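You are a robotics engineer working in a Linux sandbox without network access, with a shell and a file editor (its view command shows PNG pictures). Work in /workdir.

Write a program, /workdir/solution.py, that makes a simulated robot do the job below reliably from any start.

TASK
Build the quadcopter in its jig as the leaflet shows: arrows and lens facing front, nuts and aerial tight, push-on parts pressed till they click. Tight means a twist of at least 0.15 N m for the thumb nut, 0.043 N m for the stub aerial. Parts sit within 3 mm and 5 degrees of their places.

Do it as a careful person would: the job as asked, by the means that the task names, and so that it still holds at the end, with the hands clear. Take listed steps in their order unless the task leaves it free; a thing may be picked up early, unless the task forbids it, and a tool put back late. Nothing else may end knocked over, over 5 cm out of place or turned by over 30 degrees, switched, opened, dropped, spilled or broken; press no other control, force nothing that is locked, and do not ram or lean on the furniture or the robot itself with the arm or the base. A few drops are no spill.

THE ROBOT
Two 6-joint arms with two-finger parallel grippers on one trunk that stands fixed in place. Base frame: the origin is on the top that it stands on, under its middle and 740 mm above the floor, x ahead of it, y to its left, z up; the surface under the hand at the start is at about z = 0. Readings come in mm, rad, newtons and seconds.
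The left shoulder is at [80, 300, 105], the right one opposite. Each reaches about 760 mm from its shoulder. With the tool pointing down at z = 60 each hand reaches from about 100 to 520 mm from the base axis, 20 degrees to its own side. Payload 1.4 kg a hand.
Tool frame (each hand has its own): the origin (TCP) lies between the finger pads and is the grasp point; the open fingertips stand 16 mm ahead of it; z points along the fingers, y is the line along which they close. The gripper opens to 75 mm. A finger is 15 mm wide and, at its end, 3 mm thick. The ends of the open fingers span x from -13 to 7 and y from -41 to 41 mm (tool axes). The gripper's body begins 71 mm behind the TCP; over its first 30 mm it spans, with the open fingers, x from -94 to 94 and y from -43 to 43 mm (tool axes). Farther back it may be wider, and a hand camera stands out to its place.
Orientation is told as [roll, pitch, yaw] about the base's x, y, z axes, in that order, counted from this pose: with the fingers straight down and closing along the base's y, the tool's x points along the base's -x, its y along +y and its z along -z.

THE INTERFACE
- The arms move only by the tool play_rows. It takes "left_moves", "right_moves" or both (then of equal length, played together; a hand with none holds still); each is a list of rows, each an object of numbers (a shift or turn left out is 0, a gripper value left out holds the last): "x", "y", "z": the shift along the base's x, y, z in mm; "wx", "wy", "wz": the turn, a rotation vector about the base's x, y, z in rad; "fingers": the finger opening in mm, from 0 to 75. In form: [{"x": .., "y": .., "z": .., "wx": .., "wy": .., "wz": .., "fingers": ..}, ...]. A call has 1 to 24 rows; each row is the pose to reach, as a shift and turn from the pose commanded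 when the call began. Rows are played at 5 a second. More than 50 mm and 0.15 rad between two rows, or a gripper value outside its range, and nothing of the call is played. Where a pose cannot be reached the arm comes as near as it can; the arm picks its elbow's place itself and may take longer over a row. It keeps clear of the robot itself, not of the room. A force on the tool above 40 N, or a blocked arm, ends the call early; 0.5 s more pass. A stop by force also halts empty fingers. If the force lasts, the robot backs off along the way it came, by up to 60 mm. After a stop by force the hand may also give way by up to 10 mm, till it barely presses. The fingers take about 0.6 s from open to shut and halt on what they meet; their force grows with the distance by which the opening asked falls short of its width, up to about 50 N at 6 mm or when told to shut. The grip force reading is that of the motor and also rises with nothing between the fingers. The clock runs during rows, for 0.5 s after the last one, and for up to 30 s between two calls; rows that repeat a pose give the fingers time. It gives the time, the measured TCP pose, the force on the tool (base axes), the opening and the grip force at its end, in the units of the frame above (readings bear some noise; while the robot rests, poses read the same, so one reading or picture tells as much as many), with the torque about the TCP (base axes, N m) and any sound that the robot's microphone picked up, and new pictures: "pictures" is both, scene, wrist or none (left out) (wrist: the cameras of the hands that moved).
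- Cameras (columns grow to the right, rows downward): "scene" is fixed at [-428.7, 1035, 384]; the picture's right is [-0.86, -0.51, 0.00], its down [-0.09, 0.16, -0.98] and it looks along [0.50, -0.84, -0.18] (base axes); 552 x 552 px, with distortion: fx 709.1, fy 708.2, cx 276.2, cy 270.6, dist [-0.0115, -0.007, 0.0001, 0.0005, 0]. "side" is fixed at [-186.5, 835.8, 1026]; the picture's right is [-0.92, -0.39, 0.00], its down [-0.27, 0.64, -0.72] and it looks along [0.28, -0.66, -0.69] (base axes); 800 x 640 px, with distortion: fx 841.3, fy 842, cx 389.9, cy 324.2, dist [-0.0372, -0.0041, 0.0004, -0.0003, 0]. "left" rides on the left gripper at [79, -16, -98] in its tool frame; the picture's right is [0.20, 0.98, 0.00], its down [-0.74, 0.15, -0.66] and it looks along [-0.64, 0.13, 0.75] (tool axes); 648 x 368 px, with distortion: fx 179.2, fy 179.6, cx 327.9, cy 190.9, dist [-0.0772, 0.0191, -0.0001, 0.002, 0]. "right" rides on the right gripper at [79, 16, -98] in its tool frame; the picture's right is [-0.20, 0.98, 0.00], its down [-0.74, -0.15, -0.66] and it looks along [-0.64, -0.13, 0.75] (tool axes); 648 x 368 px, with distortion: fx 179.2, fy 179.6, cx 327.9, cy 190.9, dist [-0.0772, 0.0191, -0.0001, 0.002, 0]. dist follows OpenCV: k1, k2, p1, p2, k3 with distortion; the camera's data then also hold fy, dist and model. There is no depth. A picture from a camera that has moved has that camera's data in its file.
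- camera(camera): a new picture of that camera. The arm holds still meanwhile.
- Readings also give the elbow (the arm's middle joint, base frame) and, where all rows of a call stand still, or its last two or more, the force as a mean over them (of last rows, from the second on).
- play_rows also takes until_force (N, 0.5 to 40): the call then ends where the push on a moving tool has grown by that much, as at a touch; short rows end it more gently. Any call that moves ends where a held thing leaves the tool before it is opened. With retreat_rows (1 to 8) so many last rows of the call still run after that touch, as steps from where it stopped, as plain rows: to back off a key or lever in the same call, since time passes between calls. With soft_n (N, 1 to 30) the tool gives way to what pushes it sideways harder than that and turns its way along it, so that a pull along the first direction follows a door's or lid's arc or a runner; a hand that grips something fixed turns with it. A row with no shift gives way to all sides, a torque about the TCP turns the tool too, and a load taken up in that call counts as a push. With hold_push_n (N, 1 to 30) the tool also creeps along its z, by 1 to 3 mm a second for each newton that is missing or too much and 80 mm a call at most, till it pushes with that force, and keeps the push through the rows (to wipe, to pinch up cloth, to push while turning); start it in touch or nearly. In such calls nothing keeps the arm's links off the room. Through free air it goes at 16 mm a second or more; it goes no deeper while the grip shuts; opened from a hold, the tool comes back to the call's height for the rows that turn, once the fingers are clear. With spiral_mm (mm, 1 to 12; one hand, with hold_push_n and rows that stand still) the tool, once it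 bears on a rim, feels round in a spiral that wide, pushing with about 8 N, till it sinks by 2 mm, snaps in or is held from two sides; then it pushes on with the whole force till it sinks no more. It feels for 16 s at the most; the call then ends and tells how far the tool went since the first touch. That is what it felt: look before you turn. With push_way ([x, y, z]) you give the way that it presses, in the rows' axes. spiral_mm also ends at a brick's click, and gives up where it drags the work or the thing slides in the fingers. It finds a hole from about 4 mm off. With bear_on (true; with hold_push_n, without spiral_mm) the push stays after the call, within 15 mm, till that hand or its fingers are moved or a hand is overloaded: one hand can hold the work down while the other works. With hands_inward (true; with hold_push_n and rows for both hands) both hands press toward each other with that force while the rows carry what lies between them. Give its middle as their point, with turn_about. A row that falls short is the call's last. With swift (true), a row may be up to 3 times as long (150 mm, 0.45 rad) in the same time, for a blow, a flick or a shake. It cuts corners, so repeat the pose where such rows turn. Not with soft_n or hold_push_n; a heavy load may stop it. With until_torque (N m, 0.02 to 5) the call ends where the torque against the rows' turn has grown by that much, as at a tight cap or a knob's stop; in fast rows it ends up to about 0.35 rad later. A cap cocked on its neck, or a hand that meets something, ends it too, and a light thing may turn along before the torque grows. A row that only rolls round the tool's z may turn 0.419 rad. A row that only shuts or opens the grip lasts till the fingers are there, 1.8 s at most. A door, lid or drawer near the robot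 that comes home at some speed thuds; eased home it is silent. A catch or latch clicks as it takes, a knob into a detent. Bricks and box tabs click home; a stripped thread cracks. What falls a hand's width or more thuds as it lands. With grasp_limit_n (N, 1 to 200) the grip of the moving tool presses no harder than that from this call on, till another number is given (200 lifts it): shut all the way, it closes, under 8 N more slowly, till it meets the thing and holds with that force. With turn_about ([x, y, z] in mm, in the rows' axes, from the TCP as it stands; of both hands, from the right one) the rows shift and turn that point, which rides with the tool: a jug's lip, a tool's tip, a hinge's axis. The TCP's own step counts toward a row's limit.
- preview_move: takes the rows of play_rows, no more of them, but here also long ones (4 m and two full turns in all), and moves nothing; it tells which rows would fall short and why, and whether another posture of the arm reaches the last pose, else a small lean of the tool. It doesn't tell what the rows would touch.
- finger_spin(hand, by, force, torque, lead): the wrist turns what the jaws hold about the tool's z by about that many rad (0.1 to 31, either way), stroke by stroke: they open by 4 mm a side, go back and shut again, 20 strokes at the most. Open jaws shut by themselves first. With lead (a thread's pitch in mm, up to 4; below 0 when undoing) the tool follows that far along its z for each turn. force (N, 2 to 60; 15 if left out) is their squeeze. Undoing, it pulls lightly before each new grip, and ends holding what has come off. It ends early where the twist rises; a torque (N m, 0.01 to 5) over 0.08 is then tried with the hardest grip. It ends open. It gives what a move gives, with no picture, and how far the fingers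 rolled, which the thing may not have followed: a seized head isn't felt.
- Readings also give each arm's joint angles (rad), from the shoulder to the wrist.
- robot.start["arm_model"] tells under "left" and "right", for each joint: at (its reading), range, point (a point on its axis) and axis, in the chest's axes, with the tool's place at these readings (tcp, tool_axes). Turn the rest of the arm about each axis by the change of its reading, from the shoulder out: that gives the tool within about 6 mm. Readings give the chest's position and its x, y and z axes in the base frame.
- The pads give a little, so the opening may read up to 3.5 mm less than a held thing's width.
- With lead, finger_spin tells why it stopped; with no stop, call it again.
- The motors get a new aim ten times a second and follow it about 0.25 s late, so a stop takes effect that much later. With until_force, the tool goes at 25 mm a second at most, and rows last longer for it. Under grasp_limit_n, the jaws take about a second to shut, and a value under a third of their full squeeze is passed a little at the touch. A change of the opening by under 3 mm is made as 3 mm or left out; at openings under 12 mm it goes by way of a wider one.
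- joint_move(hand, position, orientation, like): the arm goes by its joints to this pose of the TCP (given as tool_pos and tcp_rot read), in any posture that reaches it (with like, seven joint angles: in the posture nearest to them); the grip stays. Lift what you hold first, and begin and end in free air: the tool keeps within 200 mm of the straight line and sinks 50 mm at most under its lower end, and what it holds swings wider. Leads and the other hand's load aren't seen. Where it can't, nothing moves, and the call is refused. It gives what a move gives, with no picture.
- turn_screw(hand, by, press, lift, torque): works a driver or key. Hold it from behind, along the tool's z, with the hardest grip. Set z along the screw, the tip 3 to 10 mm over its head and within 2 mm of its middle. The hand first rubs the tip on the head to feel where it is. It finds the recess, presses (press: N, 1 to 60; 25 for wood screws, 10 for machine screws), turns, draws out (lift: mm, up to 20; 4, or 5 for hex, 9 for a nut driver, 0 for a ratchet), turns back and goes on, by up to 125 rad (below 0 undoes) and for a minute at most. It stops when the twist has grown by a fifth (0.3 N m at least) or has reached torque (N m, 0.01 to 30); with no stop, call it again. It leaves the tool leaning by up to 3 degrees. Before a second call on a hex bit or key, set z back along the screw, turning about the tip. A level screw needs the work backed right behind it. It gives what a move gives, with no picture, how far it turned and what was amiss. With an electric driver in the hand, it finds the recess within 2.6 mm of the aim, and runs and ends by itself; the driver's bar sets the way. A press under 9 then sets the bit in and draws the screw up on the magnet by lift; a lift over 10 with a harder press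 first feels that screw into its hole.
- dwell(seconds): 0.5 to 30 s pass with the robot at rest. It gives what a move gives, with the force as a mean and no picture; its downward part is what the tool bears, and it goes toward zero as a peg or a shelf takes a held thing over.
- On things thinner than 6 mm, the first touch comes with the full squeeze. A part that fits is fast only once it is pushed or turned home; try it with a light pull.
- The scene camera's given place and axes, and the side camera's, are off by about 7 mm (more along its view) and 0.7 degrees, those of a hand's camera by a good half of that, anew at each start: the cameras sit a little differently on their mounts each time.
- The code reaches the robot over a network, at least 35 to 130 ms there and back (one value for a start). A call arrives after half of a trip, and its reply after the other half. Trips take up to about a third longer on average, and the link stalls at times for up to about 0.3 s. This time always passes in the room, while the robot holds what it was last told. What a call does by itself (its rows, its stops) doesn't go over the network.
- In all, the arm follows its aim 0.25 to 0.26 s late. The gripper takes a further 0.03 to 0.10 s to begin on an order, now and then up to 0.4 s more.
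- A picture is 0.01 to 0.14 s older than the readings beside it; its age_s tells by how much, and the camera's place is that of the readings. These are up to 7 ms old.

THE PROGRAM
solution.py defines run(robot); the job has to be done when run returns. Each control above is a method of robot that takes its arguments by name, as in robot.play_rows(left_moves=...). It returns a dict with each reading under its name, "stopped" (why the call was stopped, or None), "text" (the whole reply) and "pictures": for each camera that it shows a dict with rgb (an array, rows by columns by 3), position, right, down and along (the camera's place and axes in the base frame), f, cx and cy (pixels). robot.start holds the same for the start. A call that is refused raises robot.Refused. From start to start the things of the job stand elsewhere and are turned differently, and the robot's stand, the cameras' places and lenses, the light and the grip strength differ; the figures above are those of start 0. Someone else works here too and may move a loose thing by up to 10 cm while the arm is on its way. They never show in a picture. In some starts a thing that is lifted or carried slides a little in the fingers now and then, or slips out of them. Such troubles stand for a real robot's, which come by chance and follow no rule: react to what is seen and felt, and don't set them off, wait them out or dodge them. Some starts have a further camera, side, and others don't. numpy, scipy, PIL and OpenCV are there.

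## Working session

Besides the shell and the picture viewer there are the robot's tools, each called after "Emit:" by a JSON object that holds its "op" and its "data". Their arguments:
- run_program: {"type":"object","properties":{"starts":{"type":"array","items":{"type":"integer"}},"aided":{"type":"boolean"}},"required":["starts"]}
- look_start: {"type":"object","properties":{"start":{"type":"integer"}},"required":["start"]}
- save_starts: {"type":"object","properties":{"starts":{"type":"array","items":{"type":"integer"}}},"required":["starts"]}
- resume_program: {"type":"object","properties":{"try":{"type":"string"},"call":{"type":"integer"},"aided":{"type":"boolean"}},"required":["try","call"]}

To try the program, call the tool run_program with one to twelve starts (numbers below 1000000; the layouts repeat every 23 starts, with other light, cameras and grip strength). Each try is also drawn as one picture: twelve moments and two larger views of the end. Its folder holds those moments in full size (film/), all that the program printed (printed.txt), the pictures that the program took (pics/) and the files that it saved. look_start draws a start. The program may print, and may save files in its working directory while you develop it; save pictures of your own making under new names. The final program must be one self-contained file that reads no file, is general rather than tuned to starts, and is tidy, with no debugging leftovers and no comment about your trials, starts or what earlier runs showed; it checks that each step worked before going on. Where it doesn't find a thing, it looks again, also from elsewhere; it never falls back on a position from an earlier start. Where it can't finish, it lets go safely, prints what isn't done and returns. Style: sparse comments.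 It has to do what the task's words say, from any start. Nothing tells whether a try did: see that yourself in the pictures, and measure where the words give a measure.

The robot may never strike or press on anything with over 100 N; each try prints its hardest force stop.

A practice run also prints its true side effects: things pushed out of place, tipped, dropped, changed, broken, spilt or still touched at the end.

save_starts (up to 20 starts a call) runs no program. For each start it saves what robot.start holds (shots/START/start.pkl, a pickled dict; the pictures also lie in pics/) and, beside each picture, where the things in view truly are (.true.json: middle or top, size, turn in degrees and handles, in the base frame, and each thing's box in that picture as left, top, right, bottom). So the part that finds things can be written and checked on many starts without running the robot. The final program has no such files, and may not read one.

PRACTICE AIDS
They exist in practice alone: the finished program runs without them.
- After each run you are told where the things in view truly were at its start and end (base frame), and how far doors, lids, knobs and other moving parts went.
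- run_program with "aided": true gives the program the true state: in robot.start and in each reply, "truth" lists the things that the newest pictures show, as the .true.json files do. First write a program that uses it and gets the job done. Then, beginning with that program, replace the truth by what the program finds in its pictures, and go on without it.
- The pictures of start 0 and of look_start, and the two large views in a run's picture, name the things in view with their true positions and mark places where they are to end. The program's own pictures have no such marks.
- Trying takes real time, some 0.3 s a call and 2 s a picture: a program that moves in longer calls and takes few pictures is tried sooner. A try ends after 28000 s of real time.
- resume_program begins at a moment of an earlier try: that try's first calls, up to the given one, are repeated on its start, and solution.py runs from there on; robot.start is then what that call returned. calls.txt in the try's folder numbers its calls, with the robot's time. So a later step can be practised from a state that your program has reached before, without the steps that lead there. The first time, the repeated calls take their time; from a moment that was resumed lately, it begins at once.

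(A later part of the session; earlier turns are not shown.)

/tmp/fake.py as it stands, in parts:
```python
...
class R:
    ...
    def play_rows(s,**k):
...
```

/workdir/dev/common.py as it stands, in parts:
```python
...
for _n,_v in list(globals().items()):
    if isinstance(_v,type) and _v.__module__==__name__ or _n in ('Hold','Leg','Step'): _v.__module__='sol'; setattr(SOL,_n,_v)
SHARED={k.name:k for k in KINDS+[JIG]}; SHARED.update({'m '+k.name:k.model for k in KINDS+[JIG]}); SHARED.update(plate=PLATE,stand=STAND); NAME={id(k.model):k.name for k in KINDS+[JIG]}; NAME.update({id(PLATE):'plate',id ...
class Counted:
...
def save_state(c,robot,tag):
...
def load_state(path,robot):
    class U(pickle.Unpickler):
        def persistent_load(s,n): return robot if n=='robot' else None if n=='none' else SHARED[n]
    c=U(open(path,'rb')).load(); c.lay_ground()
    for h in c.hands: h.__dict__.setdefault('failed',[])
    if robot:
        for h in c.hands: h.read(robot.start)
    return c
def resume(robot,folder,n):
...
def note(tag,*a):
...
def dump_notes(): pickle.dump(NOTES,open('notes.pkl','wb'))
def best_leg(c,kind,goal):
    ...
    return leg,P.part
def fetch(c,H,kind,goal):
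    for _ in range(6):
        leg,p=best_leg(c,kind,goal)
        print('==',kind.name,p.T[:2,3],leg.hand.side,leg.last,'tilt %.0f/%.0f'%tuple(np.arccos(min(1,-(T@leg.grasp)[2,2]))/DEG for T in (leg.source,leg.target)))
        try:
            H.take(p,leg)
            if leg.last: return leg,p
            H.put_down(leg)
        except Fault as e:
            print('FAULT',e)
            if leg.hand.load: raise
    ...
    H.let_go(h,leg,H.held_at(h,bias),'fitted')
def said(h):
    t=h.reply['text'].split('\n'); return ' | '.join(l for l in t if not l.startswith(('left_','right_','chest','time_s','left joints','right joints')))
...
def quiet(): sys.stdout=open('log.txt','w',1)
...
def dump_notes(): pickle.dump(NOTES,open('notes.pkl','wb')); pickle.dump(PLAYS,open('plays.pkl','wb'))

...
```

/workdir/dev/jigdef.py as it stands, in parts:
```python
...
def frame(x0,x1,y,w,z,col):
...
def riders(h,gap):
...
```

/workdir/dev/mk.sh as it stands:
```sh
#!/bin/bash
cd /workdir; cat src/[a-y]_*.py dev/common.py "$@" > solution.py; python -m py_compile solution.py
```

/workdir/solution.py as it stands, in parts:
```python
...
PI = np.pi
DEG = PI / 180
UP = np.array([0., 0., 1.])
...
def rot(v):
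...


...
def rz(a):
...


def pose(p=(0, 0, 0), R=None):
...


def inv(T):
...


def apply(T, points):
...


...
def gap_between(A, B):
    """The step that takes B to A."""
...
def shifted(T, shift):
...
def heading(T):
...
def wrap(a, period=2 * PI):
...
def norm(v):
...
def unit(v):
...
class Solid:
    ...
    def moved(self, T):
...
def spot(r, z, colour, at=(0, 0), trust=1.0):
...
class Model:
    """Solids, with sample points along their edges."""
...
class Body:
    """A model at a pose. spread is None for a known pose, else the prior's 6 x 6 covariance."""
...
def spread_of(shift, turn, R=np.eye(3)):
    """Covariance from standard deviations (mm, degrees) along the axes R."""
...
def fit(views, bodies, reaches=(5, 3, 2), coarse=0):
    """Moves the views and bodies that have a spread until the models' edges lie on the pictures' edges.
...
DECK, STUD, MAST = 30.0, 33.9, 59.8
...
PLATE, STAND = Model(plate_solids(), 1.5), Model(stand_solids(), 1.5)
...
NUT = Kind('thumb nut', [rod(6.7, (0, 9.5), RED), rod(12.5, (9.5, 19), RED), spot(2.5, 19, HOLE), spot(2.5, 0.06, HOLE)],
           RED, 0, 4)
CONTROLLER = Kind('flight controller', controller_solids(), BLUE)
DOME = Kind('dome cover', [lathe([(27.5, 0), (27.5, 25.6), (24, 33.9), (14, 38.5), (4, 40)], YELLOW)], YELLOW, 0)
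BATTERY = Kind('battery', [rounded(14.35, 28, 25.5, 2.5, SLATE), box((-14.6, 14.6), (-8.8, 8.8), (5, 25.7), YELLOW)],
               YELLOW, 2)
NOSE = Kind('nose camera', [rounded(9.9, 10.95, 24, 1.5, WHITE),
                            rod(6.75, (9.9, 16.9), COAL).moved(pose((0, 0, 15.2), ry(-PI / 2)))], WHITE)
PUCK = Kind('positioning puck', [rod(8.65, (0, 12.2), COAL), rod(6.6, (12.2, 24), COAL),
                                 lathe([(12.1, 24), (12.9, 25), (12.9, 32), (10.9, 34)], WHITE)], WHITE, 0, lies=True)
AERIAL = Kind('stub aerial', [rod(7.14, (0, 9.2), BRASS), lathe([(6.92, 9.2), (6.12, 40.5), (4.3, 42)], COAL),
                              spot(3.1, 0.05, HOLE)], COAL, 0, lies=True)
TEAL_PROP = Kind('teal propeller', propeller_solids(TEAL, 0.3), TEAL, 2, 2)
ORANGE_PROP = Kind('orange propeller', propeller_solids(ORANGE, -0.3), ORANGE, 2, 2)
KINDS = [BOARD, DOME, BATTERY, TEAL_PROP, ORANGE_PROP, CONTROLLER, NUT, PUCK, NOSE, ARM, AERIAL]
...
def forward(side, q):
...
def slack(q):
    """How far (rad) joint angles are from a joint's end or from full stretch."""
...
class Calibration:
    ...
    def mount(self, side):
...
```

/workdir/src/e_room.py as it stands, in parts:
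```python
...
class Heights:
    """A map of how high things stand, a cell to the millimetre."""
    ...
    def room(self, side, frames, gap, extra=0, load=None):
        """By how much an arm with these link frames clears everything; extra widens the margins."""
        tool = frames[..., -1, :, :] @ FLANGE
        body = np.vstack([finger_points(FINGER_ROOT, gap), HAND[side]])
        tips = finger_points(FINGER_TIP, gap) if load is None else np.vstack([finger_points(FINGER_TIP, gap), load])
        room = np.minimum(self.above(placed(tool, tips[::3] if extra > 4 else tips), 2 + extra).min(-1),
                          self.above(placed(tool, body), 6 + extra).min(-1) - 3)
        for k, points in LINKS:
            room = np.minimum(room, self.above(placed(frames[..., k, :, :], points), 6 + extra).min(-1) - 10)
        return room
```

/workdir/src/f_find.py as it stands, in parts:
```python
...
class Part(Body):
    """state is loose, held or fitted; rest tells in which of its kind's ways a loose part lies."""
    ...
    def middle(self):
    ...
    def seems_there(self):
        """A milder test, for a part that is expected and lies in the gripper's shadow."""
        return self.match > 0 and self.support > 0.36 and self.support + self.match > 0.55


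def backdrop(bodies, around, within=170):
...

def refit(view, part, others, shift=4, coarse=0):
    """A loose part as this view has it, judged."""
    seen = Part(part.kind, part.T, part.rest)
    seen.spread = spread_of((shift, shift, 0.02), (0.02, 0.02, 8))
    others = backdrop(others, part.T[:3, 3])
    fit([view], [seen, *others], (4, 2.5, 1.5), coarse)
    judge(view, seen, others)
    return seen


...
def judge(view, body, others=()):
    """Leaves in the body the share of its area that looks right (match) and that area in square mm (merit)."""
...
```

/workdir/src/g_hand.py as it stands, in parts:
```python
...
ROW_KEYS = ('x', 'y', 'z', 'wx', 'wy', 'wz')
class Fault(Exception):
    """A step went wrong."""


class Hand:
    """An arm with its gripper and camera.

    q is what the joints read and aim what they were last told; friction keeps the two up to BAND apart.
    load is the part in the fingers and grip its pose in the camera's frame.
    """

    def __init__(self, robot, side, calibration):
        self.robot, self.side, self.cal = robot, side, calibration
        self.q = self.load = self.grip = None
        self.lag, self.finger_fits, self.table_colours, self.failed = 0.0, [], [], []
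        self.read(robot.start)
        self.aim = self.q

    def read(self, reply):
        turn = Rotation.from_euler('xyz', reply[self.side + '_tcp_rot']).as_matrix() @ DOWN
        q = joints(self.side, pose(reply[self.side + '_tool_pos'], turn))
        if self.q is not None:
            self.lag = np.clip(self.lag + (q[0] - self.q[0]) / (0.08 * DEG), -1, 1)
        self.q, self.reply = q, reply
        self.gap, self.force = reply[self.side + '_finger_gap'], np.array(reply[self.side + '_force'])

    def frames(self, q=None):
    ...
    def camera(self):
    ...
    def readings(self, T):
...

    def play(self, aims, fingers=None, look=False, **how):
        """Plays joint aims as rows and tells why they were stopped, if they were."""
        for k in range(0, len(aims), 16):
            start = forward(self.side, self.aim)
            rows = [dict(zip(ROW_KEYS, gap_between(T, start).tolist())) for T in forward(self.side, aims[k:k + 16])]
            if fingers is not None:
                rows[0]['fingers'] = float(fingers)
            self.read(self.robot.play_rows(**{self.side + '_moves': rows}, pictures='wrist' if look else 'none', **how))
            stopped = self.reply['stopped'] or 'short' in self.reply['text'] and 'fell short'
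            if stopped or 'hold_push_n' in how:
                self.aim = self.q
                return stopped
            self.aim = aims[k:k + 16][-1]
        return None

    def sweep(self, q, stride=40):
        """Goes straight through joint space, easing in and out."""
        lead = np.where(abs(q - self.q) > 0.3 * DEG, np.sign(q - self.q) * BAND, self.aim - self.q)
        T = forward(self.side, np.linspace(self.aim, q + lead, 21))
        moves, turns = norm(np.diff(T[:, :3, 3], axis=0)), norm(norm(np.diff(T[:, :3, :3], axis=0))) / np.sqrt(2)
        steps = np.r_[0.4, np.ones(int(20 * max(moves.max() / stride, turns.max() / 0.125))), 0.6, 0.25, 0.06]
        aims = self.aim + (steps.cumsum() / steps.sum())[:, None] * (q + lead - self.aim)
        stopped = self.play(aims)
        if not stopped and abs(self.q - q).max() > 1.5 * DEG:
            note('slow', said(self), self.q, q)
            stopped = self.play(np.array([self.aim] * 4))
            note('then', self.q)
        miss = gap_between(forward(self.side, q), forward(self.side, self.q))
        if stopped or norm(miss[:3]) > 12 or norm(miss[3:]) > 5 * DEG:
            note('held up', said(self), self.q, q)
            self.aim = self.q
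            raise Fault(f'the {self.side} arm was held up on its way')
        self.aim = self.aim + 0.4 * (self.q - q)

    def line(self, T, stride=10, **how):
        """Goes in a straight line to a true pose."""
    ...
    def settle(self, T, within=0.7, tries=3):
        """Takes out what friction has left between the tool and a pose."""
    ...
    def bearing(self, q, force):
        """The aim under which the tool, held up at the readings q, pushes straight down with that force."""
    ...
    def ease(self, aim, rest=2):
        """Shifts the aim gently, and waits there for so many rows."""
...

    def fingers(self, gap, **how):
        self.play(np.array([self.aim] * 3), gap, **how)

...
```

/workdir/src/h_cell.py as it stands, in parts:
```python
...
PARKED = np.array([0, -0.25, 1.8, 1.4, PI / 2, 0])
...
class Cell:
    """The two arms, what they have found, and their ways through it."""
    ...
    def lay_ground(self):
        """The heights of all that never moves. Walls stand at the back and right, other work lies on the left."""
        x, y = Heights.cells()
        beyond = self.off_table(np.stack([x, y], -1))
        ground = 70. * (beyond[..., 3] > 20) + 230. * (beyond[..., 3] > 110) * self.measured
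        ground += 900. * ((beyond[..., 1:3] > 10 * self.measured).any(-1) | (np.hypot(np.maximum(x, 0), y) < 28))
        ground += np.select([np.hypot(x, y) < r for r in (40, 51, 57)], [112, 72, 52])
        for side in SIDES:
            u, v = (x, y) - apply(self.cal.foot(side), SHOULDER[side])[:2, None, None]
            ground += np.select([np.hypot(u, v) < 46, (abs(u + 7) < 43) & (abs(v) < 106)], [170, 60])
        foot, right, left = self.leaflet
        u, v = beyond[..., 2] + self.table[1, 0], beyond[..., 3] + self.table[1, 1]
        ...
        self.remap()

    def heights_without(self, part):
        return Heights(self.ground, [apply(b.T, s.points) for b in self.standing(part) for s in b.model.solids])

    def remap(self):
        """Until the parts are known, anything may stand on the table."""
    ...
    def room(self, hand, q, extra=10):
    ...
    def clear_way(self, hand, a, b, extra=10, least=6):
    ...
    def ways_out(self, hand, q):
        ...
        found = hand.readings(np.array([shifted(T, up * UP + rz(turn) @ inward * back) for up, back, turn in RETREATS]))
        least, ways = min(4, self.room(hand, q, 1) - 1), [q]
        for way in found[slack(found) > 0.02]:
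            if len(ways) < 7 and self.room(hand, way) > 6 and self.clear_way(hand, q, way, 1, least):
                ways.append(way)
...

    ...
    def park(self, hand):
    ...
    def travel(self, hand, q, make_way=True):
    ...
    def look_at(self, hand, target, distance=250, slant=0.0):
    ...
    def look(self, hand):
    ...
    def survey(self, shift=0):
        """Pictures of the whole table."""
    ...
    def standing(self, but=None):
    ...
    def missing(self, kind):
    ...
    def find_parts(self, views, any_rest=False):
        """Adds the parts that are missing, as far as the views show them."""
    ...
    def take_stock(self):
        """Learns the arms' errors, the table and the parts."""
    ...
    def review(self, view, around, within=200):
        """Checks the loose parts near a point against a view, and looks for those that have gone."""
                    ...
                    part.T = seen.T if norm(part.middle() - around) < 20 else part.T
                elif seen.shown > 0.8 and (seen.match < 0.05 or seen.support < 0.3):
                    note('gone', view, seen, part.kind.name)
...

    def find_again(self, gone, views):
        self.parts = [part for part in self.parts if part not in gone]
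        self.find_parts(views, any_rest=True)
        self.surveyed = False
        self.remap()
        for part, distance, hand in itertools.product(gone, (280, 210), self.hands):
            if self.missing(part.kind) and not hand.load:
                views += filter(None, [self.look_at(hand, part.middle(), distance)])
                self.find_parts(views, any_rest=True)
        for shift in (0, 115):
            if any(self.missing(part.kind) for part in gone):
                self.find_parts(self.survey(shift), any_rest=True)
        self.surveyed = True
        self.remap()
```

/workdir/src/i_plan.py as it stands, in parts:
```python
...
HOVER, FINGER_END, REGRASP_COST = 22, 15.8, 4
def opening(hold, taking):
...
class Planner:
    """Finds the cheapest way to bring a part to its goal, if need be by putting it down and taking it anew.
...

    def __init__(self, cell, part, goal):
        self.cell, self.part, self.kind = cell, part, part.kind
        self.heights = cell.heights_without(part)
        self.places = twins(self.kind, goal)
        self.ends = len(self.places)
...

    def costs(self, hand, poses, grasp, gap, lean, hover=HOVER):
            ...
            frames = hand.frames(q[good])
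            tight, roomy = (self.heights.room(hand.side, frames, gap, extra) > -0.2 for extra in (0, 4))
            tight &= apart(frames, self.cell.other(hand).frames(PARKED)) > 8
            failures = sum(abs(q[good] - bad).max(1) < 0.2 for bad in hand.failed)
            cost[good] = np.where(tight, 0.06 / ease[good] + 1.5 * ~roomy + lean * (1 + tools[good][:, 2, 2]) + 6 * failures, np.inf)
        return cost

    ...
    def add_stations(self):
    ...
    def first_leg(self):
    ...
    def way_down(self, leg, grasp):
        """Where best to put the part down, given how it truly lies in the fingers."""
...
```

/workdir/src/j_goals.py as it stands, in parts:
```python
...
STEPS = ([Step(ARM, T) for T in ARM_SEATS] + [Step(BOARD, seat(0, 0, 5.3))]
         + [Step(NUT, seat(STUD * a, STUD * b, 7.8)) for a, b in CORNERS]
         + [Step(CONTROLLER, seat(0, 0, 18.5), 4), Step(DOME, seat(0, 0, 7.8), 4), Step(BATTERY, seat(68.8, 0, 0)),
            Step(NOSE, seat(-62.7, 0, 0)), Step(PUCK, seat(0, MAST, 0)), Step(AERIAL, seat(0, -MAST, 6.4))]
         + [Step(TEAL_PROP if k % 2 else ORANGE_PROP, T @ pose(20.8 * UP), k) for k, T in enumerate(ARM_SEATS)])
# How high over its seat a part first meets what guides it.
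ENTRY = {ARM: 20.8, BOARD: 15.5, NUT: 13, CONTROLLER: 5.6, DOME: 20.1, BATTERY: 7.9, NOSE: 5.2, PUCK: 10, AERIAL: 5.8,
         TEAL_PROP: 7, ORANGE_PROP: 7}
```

```bash
cd /workdir; python - <<'E'
def sub(f,a,b):
    s=open(f).read(); assert a in s,(f,a); open(f,'w').write(s.replace(a,b))
g='src/g_hand.py'
s=open(g).read()
old=s[s.index('    def play(self'):s.index('    def sweep(')]
sub(g,old,'''    def play(self, aims, fingers=None, look=False, **how):
        """Plays joint aims as rows and tells why they were stopped, if they were. fingers maps rows to openings."""
        for k in range(0, len(aims), 24):
            start = forward(self.side, self.aim)
            steps = np.array([gap_between(T, start) for T in forward(self.side, aims[k:k + 24])])
            for before, step in zip(steps[:, 3:], steps[1:, 3:]):
                step -= 2 * PI * unit(step) * (norm(step - before) > PI)
            rows = [dict(zip(ROW_KEYS, step.tolist())) for step in steps]
            for row, gap in (fingers or {}).items():
                if k <= row < k + 24:
                    rows[row - k]['fingers'] = float(gap)
            try:
                self.read(self.robot.play_rows(**{self.side + '_moves': rows}, pictures='wrist' if look else 'none', **how))
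            except self.robot.Refused as refusal:
                raise Fault(f'a move was refused: {refusal}') from None
            stopped = self.reply['stopped'] or 'short' in self.reply['text'] and 'fell short'
            self.aim = self.q if stopped else aims[k:k + 24][-1]
            if self.load and self.gap < self.held_gap - 6:
                raise Fault(f'the {self.load.kind.name} has slipped out')
            if stopped:
                return stopped
        return None

''')
sub(g,"self.play(np.array([self.aim] * 3), gap, **how)","self.play(np.array([self.aim] * 3), {0: gap})")
sub(g,"def fingers(self, gap, **how):","def fingers(self, gap):")
sub(g,"        self.q = self.load = self.grip = None\n","        self.q = self.load = self.grip = self.held_gap = None\n        self.sounds = []\n")
sub(g,"        self.q, self.reply = q, reply\n","        self.q, self.reply = q, reply\n        self.sounds += [str(reply['heard'])] if reply.get('heard') else []\n")
sub(g,"load is the part in the fingers and grip its pose in the camera's frame.","load is the part in the fingers and grip its pose in the camera's frame. failed lists postures that went wrong.")
f='src/f_find.py'
sub(f,"return self.match > 0 and self.support > 0.36 and self.support + self.match > 0.55","return self.match > -0.15 and self.support + max(self.match, 0) > 0.42")
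sub(f,"def refit(view, part, others, shift=4, coarse=0):","def refit(view, part, others, shift=4, coarse=0, turn=8):")
sub(f,"(0.02, 0.02, 8))\n    others = backdrop","(0.02, 0.02, turn))\n    others = backdrop")
h='src/h_cell.py'
sub(h,"elif seen.shown > 0.8 and (seen.match < 0.05 or seen.support < 0.3):","elif seen.shown > 0.8 and not seen.seems_there():")
sub(h,"> 10 * self.measured","> 15 * self.measured")
sub(h,"least, ways = min(4, self.room(hand, q, 1) - 1), [q]","extra = 1 if self.room(hand, q, 1) > -3 else -5\n        least, ways = min(4, self.room(hand, q, extra) - 1), [q]")
sub(h,"self.clear_way(hand, q, way, 1, least)","self.clear_way(hand, q, way, extra, least)")
sub('src/e_room.py',"tips), 2 + extra).min(-1)","tips), max(2 + extra, 1)).min(-1)")
p='src/i_plan.py'
sub(p,"tight, roomy = (self.heights.room(hand.side, frames, gap, extra) > -0.2 for extra in (0, 4))\n            tight &= apart","free, snug, roomy = (self.heights.room(hand.side, frames, gap, extra) > -0.2 for extra in (-5, 0, 4))\n            free &= apart")
sub(p,"cost[good] = np.where(tight, 0.06 / ease[good] + 1.5 * ~roomy + lean * (1 + tools[good][:, 2, 2]) + 6 * failures, np.inf)",
 "cost[good] = np.where(free, 0.06 / ease[good] + 1.5 * ~roomy + 15 * ~snug + 6 * failures\n                                  + lean * (1 + tools[good][:, 2, 2]), np.inf)")
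sub(p,"    def __init__(self, cell, part, goal):\n","    def __init__(self, cell, part, goal, to_come=()):\n")
sub(p,"self.heights = cell.heights_without(part)\n","self.heights = cell.heights_without(part, to_come)\n")
sub(h,"""    def heights_without(self, part):
        return Heights(self.ground, [apply(b.T, s.points) for b in self.standing(part) for s in b.model.solids])""",
"""    def heights_without(self, part, to_come=()):
        return Heights(self.ground, [apply(b.T, s.points) for b in [*self.standing(part), *to_come] for s in b.model.solids])""")
E
cat > src/k_handle.py <<'E'


# ---------------------------------------------------------------- taking and leaving parts

class Handler:
    """Takes parts from the table and puts them down on it."""

    def __init__(self, cell):
        self.cell = cell

    def tool_for(self, hand, T, bias=np.eye(4)):
        """The tool pose that has the held part at T; bias corrects the hand's own reckoning."""
        return inv(bias) @ T @ inv(self.cell.cal.mount(hand.side) @ hand.grip)

    def held_at(self, hand, bias=np.eye(4)):
        return bias @ hand.camera() @ hand.grip

    def descend(self, hand, tool):
        for height in (6, 0):
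            hand.line(shifted(tool, height * UP), 10 if height else 3)
            hand.settle(shifted(tool, height * UP), 1.0 if height else 0.8, 2)
            if norm(gap_between(hand.tool(), shifted(tool, height * UP))[:3]) > 3.5:
                note('blocked', gap_between(hand.tool(), tool), hand, said(hand))
                raise Fault(f'the {hand.side} hand has met something')

    def take(self, part, leg):
        cell, hand = self.cell, leg.hand
        view = cell.look_at(hand, part.middle(), 200)
        part.T = leg.source
        if view and not cell.review(view, part.middle()):
            raise Moved('something has been moved')
        hand.fingers(opening(leg.hold, True))
        cell.travel(hand, hand.readings(shifted(part.T @ leg.grasp, HOVER * UP)))
        view = cell.look(hand)
        seen = refit(view, part, cell.standing(part), 4, 6)
        note('hover', view, seen, gap_between(seen.T, part.T), hand)
        if not seen.seems_there():
            cell.find_again([part], [view])
            raise Moved(f'the {part.kind.name} is not where it was')
        part.T = seen.T
        self.descend(hand, part.T @ leg.grasp)
        hand.fingers(0)
        if not (5 if leg.hold.penalty else leg.hold.width - 4.5) < hand.gap < leg.hold.width + 2:
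            raise Fault(f'the fingers have shut on {hand.gap:.0f} mm, which is not the {part.kind.name}')
        view = cell.look(hand)
        seen = refit(view, part, cell.standing(part), 3, 3)
        note('closed', view, seen, gap_between(seen.T, part.T), hand, gap_between(part.T @ leg.grasp, hand.tool()))
        hand.load, hand.grip, hand.held_gap, part.state = part, inv(view.T) @ seen.T, hand.gap, 'held'
        if leg.hold.penalty:
            self.check_grip(hand, view, cell.standing())
        cell.remap()
        hand.line(shifted(hand.tool(), HOVER * UP))

    def check_grip(self, hand, view, scene):
        """Finds the held part anew, and tells how far it has slid in the fingers."""
        kind, axes, was = hand.load.kind, (view.T @ inv(self.cell.cal.mount(hand.side)))[:3, :3], view.T @ hand.grip
        scene, tries = backdrop(scene, was[:3, 3], 220), []
        pivot = (view.T @ inv(self.cell.cal.mount(hand.side)) @ [0, 0, FINGER_END - 5, 1])[:3]
        for swing, wide in [(0, 0), (0, 1), (-0.15, 1), (0.15, 1), (-0.35, 1), (0.35, 1)]:
            seen = Part(kind, pose(pivot, rot(swing * axes[:, 1])) @ pose(-pivot) @ was)
            seen.spread = spread_of((3, 1, 3), (3, 8, 5), axes) if wide else spread_of((0.4, 0.3, 0.4), 0.4, axes)
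            fit([view], [seen, *scene], (5, 3, 2, 1.5) if wide else (2, 1.5), 8 * wide)
            judge(view, seen, scene)
            tries.append((seen.support + 0.5 * seen.match - 0.12 * wide, seen))
            if wide and tries[0][0] > max(tries[1][0], 0.35):
                break
        seen = max(tries, key=lambda t: t[0])[1]
        slid = norm(apply(seen.T, kind.model.corners) - apply(was, kind.model.corners)).max() * (seen is not tries[0][1])
        note('held', view, seen, gap_between(seen.T, was), np.round([t[0] for t in tries], 2), 'slid %.1f' % slid)
        hand.grip = inv(view.T) @ seen.T if slid else hand.grip
        return slid

    def let_go(self, hand, gap, T, rest, state):
        part, hand.load = hand.load, None
        part.T, part.rest, part.state = T, rest, state
        self.cell.remap()
        hand.fingers(gap)
        hand.line(shifted(hand.tool(), HOVER * UP))

    def put_down(self, leg, goal):
        cell, hand, part = self.cell, leg.hand, leg.hand.load
        for _ in range(2):
            grasp = inv(cell.cal.mount(hand.side) @ hand.grip)
            if leg.last or norm(gap_between(grasp, leg.grasp)[3:]) > 5 * DEG:
                leg = Planner(cell, part, goal).way_down(leg, grasp)
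                if leg is None:
                    raise Fault(f'there is no place to put the {part.kind.name} down')
            cell.travel(hand, hand.readings(shifted(self.tool_for(hand, leg.target), HOVER * UP)))
            if self.check_grip(hand, cell.look(hand), cell.standing()) < 3:
                break
        tool = self.tool_for(hand, leg.target)
        hand.line(shifted(tool, 4 * UP))
        hand.settle(shifted(tool, 4 * UP), 1.0, 2)
        hand.line(shifted(tool, -2 * UP), 2)
        note('down', gap_between(hand.tool(), tool), hand)
        self.let_go(hand, opening(leg.hold, False), leg.target, leg.rest, 'loose')
        view = cell.look(hand)
        seen = refit(view, part, cell.standing(part), 3, 5)
        note('left', view, seen, gap_between(seen.T, part.T))
        if seen.seems_there():
            part.T = seen.T
            cell.remap()
        else:
            cell.find_again([part], [view])

    def back_off(self, hand):
        """Leaves the hand a little higher than it was, and open unless it holds a part."""
        part = hand.load
        if part and hand.gap < hand.held_gap - 6:
            hand.load, part.T, part.state = None, pose(hand.tool()[:3, 3] * [1, 1, 0]), 'loose'
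            self.cell.find_again([part], [self.cell.look(hand)])
        elif self.cell.room(hand, hand.q) < 6:
            hand.ease(hand.q, 0)
            if not part:
                hand.fingers(min(hand.gap + 10, 75))
            hand.line(shifted(hand.tool(), HOVER * UP))
E
git mv 2>/dev/null; rm src/k_build.py; cat > src/l_fit.py <<'E'


# ---------------------------------------------------------------- fitting parts

Thread = collections.namedtuple('Thread', 'length pitch twist')
THREADS = {NUT: Thread(5.0, 0.8, 0.22), AERIAL: Thread(3.0, 0.7, 0.07)}
PUSHED = (CONTROLLER, DOME, BATTERY, NOSE, PUCK, TEAL_PROP, ORANGE_PROP)
PLAY_IN_JIG = spread_of((0.7, 0.7, 0.05), (0.05, 0.05, 1.2))
TRIALS = [(0, 0), (0, 0)] + [(r * np.cos(a), r * np.sin(a)) for r in (1.1, 2.1) for a in np.array([0, 3, 1, 4, 2, 5]) * PI / 3 + r]


class Fitter(Handler):
    """Brings held parts to their seats. frame models the base plate with all that is fast on it."""

    def __init__(self, cell):
        super().__init__(cell)
        self.frame, self.fast = PLATE, []

    def make_fast(self, parts):
        self.fast += parts
        own = inv(self.cell.jig.T)
        self.frame = Model(PLATE.solids + [s.moved(own @ part.T) for part in self.fast for s in part.model.solids], 1.5)

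    def jig_scene(self):
        jig = self.cell.jig
        rest = [part for part in self.cell.standing()[1:] if part not in self.fast]
        return [Body(self.frame, jig.T, PLAY_IN_JIG), Body(STAND, jig.T)] + backdrop(rest, jig.T[:3, 3], 200)

    def sight(self, hand):
        """The correction to the hand's own reckoning, from a look at the jig, and how far its load has slid."""
        view, scene = self.cell.look(hand), self.jig_scene()
        view.spread = spread_of(1.5, 0.3)
        view.riders += [(hand.load.model, hand.grip)] if hand.load else []
        fit([view], scene, (4, 2.5, 1.5))
        note('jig', view, scene[0], gap_between(view.T, hand.camera()), gap_between(scene[0].T, self.cell.jig.T))
        view.spread, view.riders = None, view.riders[:1]
        bias = self.cell.jig.T @ inv(scene[0].T) @ view.T @ inv(hand.camera())
        return bias, self.check_grip(hand, view, scene) if hand.load else 0

    def height(self, hand, goal, bias):
        return self.held_at(hand, bias)[2, 3] - goal[2, 3]

    def enter(self, hand, goal, fussy):
        """Lowers the held part onto what guides it, trying round about where it catches."""
        kind = hand.load.kind
        entry, rest = ENTRY[kind], THREADS[kind].length if kind in THREADS else 1.2 * (kind in PUSHED)
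        self.cell.travel(hand, hand.readings(self.tool_for(hand, shifted(goal, (entry + 9) * UP))))
        bias, slid = self.sight(hand)
        for n, trial in enumerate(TRIALS):
            aim = shifted(goal, np.r_[trial, 0])
            above = shifted(aim, (entry + 2.5) * UP)
            if slid > 2.5 and fussy:
                raise Fault(f'the {kind.name} has slid in the fingers')
            hand.line(self.tool_for(hand, above, bias))
            if n < 2 or n % 3 == 2:
                hand.settle(self.tool_for(hand, above, bias), 1.2, 1)
                bias, slid = self.sight(hand)
            hand.settle(self.tool_for(hand, above, bias), 0.5, 4)
            note('lined up', gap_between(self.held_at(hand, bias), goal))
            for low, high in ((entry - 5.5, entry - 2.5), (rest - 3, rest + 2.2))[entry - 6 < rest:]:
                hand.line(self.tool_for(hand, shifted(aim, low * UP), bias), 2)
                note('lowered', gap_between(self.held_at(hand, bias), goal), hand, said(hand))
                if self.height(hand, goal, bias) > high:
                    break
            else:
                return bias
            hand.line(shifted(hand.tool(), (entry + 2.5 - self.height(hand, goal, bias)) * UP), 4)
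        raise Fault(f'the {kind.name} does not go into its place')

    def push(self, hand, forces, give):
        """Pushes straight down, ever harder, till it clicks or the tool has sunk by more than give."""
        start = hand.tool()
        for force in forces:
            sunk = start[2, 3] - hand.tool()[2, 3]
            if self.clicked(hand) or sunk > give + 0.15 * force:
                break
            hand.ease(hand.bearing(hand.readings(shifted(start, -sunk * UP)), force))
            note(' push', force, gap_between(hand.tool(), start), hand, said(hand))
        hand.ease(hand.bearing(hand.readings(shifted(start, -UP)), 0.5), 1)
        return self.clicked(hand)

    def clicked(self, hand):
        return any('snap' in sound or 'click' in sound for sound in hand.sounds)

    def press_from_above(self, hand, part):
        """Presses on a part that stands in its place with the fingertips."""
        pointed = part.kind in (TEAL_PROP, ORANGE_PROP)
        top = part.T[:3, 3] + (part.model.corners[:, 2].max() + 1 - 2 * pointed) * UP
        turn = hand.tool()[:3, :3]
        tool = pose(top - FINGER_END * turn[:, 2] + 6 * abs(turn[2, 0]) * UP, turn)
        hand.line(shifted(hand.tool(), max(0, tool[2, 3] + 10 - hand.tool()[2, 3]) * UP))
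        hand.fingers(7 * pointed)
        tool = inv(self.sight(hand)[0]) @ tool
        hand.line(shifted(tool, 5 * UP))
        hand.settle(shifted(tool, 5 * UP))
        hand.line(shifted(tool, -4 * UP), 2)
        done = self.push(hand, (9, 16, 21, 25, 29, 33), 4)
        hand.line(shifted(hand.tool(), HOVER * UP))
        return done

    def screw(self, hand, leg, goal, bias):
        """Runs the held part down its thread, stroke by stroke, till the twist has risen twice at the same spot."""
        kind, cell = hand.load.kind, self.cell
        thread, wide = THREADS[kind], leg.hold.width + 13
        centre, seated = (inv(bias) @ goal)[:3, 3], self.tool_for(hand, goal, bias)

        def postures(angles, heights):
            return hand.readings(np.array([pose(centre + z * UP, rz(-a)) @ pose(-centre) @ seated
                                           for a, z in np.broadcast(angles, heights)]))

        def arc(a, b, step):
            shares = np.linspace(0, 1, int(abs(b - a) / step) + 2)[1:-1]
            return a + (b - a) * np.r_[shares, (shares[-1:] + 3) / 4, 1]

        angles = np.arange(-4.2, 4.21, 0.1)
        q = postures(angles, 0)
        free = slack(q) > 0.04
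        free[free] = cell.heights.room(hand.side, hand.frames(q[free]), wide, -1) > -0.2
        first, last = angles[~free & (angles < -0.05)].max() + 0.1, angles[~free & (angles > 0.05)].min() - 0.1
        if last - first < 1.2:
            raise Fault(f'the {hand.side} hand has no room to turn the {kind.name}')
        part, hand.load = hand.load, None
        part.T, part.state = goal, 'fitted'
        cell.remap()
        home, angle, turned, rose_at = 2 * PI * thread.length / thread.pitch, 0, 0, None
        while turned < 2.5 * home:
            near = rose_at is not None or turned + last - angle > home - 2
            way = arc(angle, last, 0.09 if near else 0.24)
            heights = np.maximum(thread.length - (turned + way - angle) * thread.pitch / 2 / PI, 0) - 2 * (turned < 5)
            rose = hand.play(postures(way, heights), swift=not near, until_torque=thread.twist * (1 if near else 1.5))
            reached = wrap(heading(seated) - heading(hand.tool()) - (angle + last) / 2) + (angle + last) / 2
            turned += reached - angle
            note(' stroke', 'turned %.2f' % turned, hand, hand.reply[hand.side + '_torque'], said(hand)[:70])
            tight = rose and rose_at is not None and turned - rose_at < 0.9 and turned > 0.8 * home
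            rose_at = turned if rose else None
            if tight or hand.gap < leg.hold.width - 6:
                break
            angle = first if not rose else max(first, reached - 1.3)
            back = postures(np.r_[[reached] * 2, arc(reached, angle, 0.24), [angle] * 4], max(heights[-1], 0))
            hand.play(back, {0: wide, len(back) - 3: 0}, swift=True)
        hand.fingers(wide)
        hand.line(shifted(hand.tool(), HOVER * UP))
        return bool(tight)

    def fit_part(self, leg, fussy):
        """Fits the held part, and tells whether that has worked."""
        hand, goal, part = leg.hand, leg.target, leg.hand.load
        hand.sounds = []
        bias = self.enter(hand, goal, fussy)
        if part.kind in THREADS:
            return self.screw(hand, leg, goal, bias)
        done = part.kind not in PUSHED or self.push(hand, (8, 13, 17, 20, 23), 3.5)
        self.let_go(hand, opening(leg.hold, False), goal, 0, 'fitted')
        return done or self.press_from_above(hand, part)

    def measure(self, parts, hand):
        """Finds how the fitted parts truly sit on the base plate, and gives those that are out of place."""
        cell = self.cell
        views = [cell.look_at(hand, cell.jig.T[:3, 3] + DECK * UP, 190, slant) for slant in (0.1, 0.65)]
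        views, scene = [view for view in views if view], [Body(self.frame, cell.jig.T, PLAY_IN_JIG), Body(STAND, cell.jig.T)]
        seen = [Part(part.kind, part.T) for part in parts]
        for view in views:
            view.spread = spread_of(1.5, 0.3)
        for body in seen:
            body.spread = spread_of((1.5, 1.5, 0.1), (0.1, 0.1, 2))
        fit(views, scene + seen, (4, 2.5, 1.5))
        amiss = []
        for part, body in zip(parts, seen):
            T = cell.jig.T @ inv(scene[0].T) @ body.T
            note('measured', part.kind.name, body, gap_between(T, part.T))
            if body.extent > 60 and body.support < 0.2 or norm(body.middle() - part.middle()) > 4:
                amiss.append(part)
            part.T = T
        cell.remap()
        return amiss
E
cat > src/m_job.py <<'E'


# ---------------------------------------------------------------- the job

class Job(Fitter):
    def __init__(self, cell):
        super().__init__(cell)
        self.done = []

    def goal(self, step):
        if step.host is None or step.host >= len(self.done):
            return self.cell.jig.T @ step.seat
        return self.done[step.host].T @ inv(STEPS[step.host].seat) @ step.seat

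    def loose(self, kind):
        return [part for part in self.cell.parts if part.kind is kind and part.state == 'loose']

    def choose(self, step):
        """The loose part that is easiest to bring to the step's seat, and its first leg."""
        if not self.loose(step.kind):
            self.cell.search([step.kind])
        plans = [Planner(self.cell, part, self.goal(step)) for part in self.loose(step.kind)]
        for plan in sorted(plans, key=lambda plan: getattr(plan.best_leg(), 'cost', np.inf)):
            leg = plan.first_leg()
            if leg:
                return plan.part, leg
        raise GiveUp(f'no {step.kind.name} is {"within reach" if plans else "to be found"}')

    def recover(self, leg, goal):
        """Gets the hand clear and empty after a fault."""
        for _ in range(3):
            try:
                self.back_off(leg.hand)
                if leg.hand.load:
                    self.put_down(leg._replace(last=True), goal)
                return
            except Fault as fault:
                print(f'While recovering: {fault}.')
        if leg.hand.load:
            raise GiveUp(f'the {leg.hand.load.kind.name} could not be put down')

    def do_step(self, step):
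        faults = 0
        for _ in range(14):
            part, leg = self.choose(step)
            note('==', step.kind.name, part.middle()[:2].round(), leg.hand.side, 'last' if leg.last else 'via', 'cost %.1f pen %.1f' % (leg.cost, leg.hold.penalty), 'tilt %.0f/%.0f' % tuple(np.arccos(min(1, -(T @ leg.grasp)[2, 2])) / DEG for T in (leg.source, leg.target)), 't', leg.hand.reply['time_s'])
            try:
                self.take(part, leg)
                if not leg.last:
                    self.put_down(leg, self.goal(step))
                elif self.fit_part(leg, fussy=faults < 2):
                    return part
                else:
                    raise GiveUp(f'the {step.kind.name} is not {"tight" if step.kind in THREADS else "home"}')
            except Fault as fault:
                print(f'Trying again: {fault}.')
                if not isinstance(fault, Moved):
                    faults += 1
                    leg.hand.failed += [leg.hand.readings(T @ leg.grasp) for T in (leg.source, leg.target)][bool(leg.hand.load):][:1]
                if part.state == 'fitted':
                    raise GiveUp(f'the {step.kind.name} could not be made fast') from None
                self.recover(leg, self.goal(step))
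        raise GiveUp(f'the {step.kind.name} could not be fitted')

    def clear_round_jig(self):
        """Moves away the parts that the growing quadcopter would put out of reach."""
        cell = self.cell
        for part in [part for part in cell.parts if abs(part.middle() - cell.jig.T[:3, 3]).max() < 190]:
            number = max(k for k, step in enumerate(STEPS) if step.kind is part.kind)
            goal, to_come = self.goal(STEPS[number]), [Body(step.kind.model, self.goal(step)) for step in STEPS[:number]]
            later = Planner(cell, part, goal, to_come).first_leg()
            if number > 4 and (later is None or later.cost > 22):
                plan = Planner(cell, part, goal)
                plan.add_stations()
                plan.to_go[:plan.ends] = np.inf
                leg = plan.best_leg() or plan.best_leg(rough=True)
                note('clearing', part.kind.name, part.middle().round(), later and later.cost, leg and leg.cost)
                if leg:
                    try:
                        self.take(part, leg)
                        self.put_down(leg, goal)
                    except Fault:
                        self.recover(leg, goal)

    def build(self):
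        if not self.done:
            self.clear_round_jig()
        for step in STEPS[len(self.done):]:
            part = self.do_step(step)
            self.done.append(part)
            for hand in self.cell.hands:
                hand.failed = []
            if len(self.done) == BOLTED:
                amiss = self.measure(self.done[:5], min(self.cell.hands, key=lambda hand: -abs(hand.q - PARKED).max()))
                self.make_fast(self.done)
            elif len(self.done) > BOLTED:
                self.make_fast([part])
            checkpoint(self)  # DEV
E
python - <<'E'
def sub(f,a,b):
    s=open(f).read(); assert a in s,(f,a); open(f,'w').write(s.replace(a,b))
sub('src/g_hand.py','''    """A step went wrong."""
''','''    """A step went wrong, and may be tried again."""


class Moved(Fault):
    """A part no longer lies where it was seen."""


class GiveUp(Exception):
    """The job cannot be finished."""
''')
sub('src/j_goals.py',"# How high over","BOLTED = 9\n# How high over")
s=open('src/h_cell.py').read()
old=s[s.index('    def find_again('):]
sub('src/h_cell.py',old,'''    def find_again(self, gone, views):
        self.parts = [part for part in self.parts if part not in gone]
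        self.find_parts(views, any_rest=True)
        self.search([part.kind for part in gone], [part.middle() for part in gone], views)

    def search(self, kinds, near=(), views=()):
        """Looks for missing parts, first near some points and then all over the table."""
        self.surveyed, views = False, list(views)
        self.remap()
        for point, distance, hand in itertools.product(near, (280, 210), self.hands):
            if any(map(self.missing, kinds)) and not hand.load:
                views += filter(None, [self.look_at(hand, point, distance)])
                self.find_parts(views, any_rest=True)
        for shift in (0, 115):
            if any(map(self.missing, kinds)):
                self.find_parts(self.survey(shift), any_rest=True)
        self.surveyed = True
        self.remap()
''')
s=open('dev/common.py').read()
a=s.index('def fetch(');b=s.index('def said(')
s=s[:a]+s[b:]
s=s.replace("_n in ('Hold','Leg','Step')","_n in ('Hold','Leg','Step','Thread')")
s=s.replace("h.__dict__.setdefault('failed',[])","h.__dict__.setdefault('failed',[]); h.__dict__.setdefault('sounds',[])")
s+='''
def checkpoint(job):
    c=job.cell; c.dev=(job.done,job.fast); save_state(c,c.hands[0].robot,'s%d'%len(job.done)); dump_notes(); print('## step',len(job.done),'call',c.hands[0].robot.n,'cpu %.0f'%time.process_time())
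def job_of(c):
    job=Job(c)
    if isinstance(getattr(c,'dev',None),tuple) and len(c.dev)==2:
        job.done=c.dev[0]
        if c.dev[1]: job.make_fast(c.dev[1])
    return job
'''
open('dev/common.py','w').write(s)
E
cat > dev/e13.py <<'E'
def run(robot):
    quiet(); c,robot=resume(robot,'018_start0',343); job=Job(c)
    for k in range(5):
        T=c.jig.T@STEPS[k].seat; p=min([p for p in c.parts if p.state=='fitted' and p.kind is STEPS[k].kind],key=lambda p:norm(p.T[:3,3]-T[:3,3])); p.T=T; job.done.append(p)
    c.remap()
    try: job.build()
    except Exception: traceback.print_exc(file=sys.stdout)
    dump_notes()
E
cat > dev/full.py <<'E'
def run(robot):
    quiet(); robot=Counted(robot); c=Cell(robot); job=Job(c)
    try:
        c.take_stock(); print('missing',[k.name for k in KINDS if c.missing(k)]); checkpoint(job)
        job.build()
        for h in c.hands: c.park(h)
        print('ALL DONE')
    except Exception: traceback.print_exc(file=sys.stdout)
    dump_notes()
E
dev/mk.sh dev/e13.py; python -m pyflakes solution.py 2>/dev/null | head; python /tmp/p.py 2 3 19 | sed 's/array//g; s/np.int64//g; s/ [lr][0-9]*\/[0-9]*\( \|$\)/ . /g; s/ [lr][0-9]*\/[0-9]*\( \|$\)/ . /g; s/ [lr]0\/0>[lr]0\/0/ :/g'
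```

```text
2 10s . . . . . . . . . . . . l0/0>l9/9 r0/0>l42/38>l0/0 . : . . **teal propeller NONE (([ 661., -195.]), 0)**
3 17s . . . r~1.4~12/12>r0/0 . . . . . **flight controller NONE (([ 142., -352.]), 0)** . . . r0/0>l40/40>l0/0 l~0.4~18/18>r46/46>r0/0 . . l27/27>l0/0 r~0.4~0/0>l0/0
19 7s . . . l~0.2~12/12>l0/0 . . . . . r~1.1~42/42>l0/0 . . . r38/42>l0/0 . . . . . 
```

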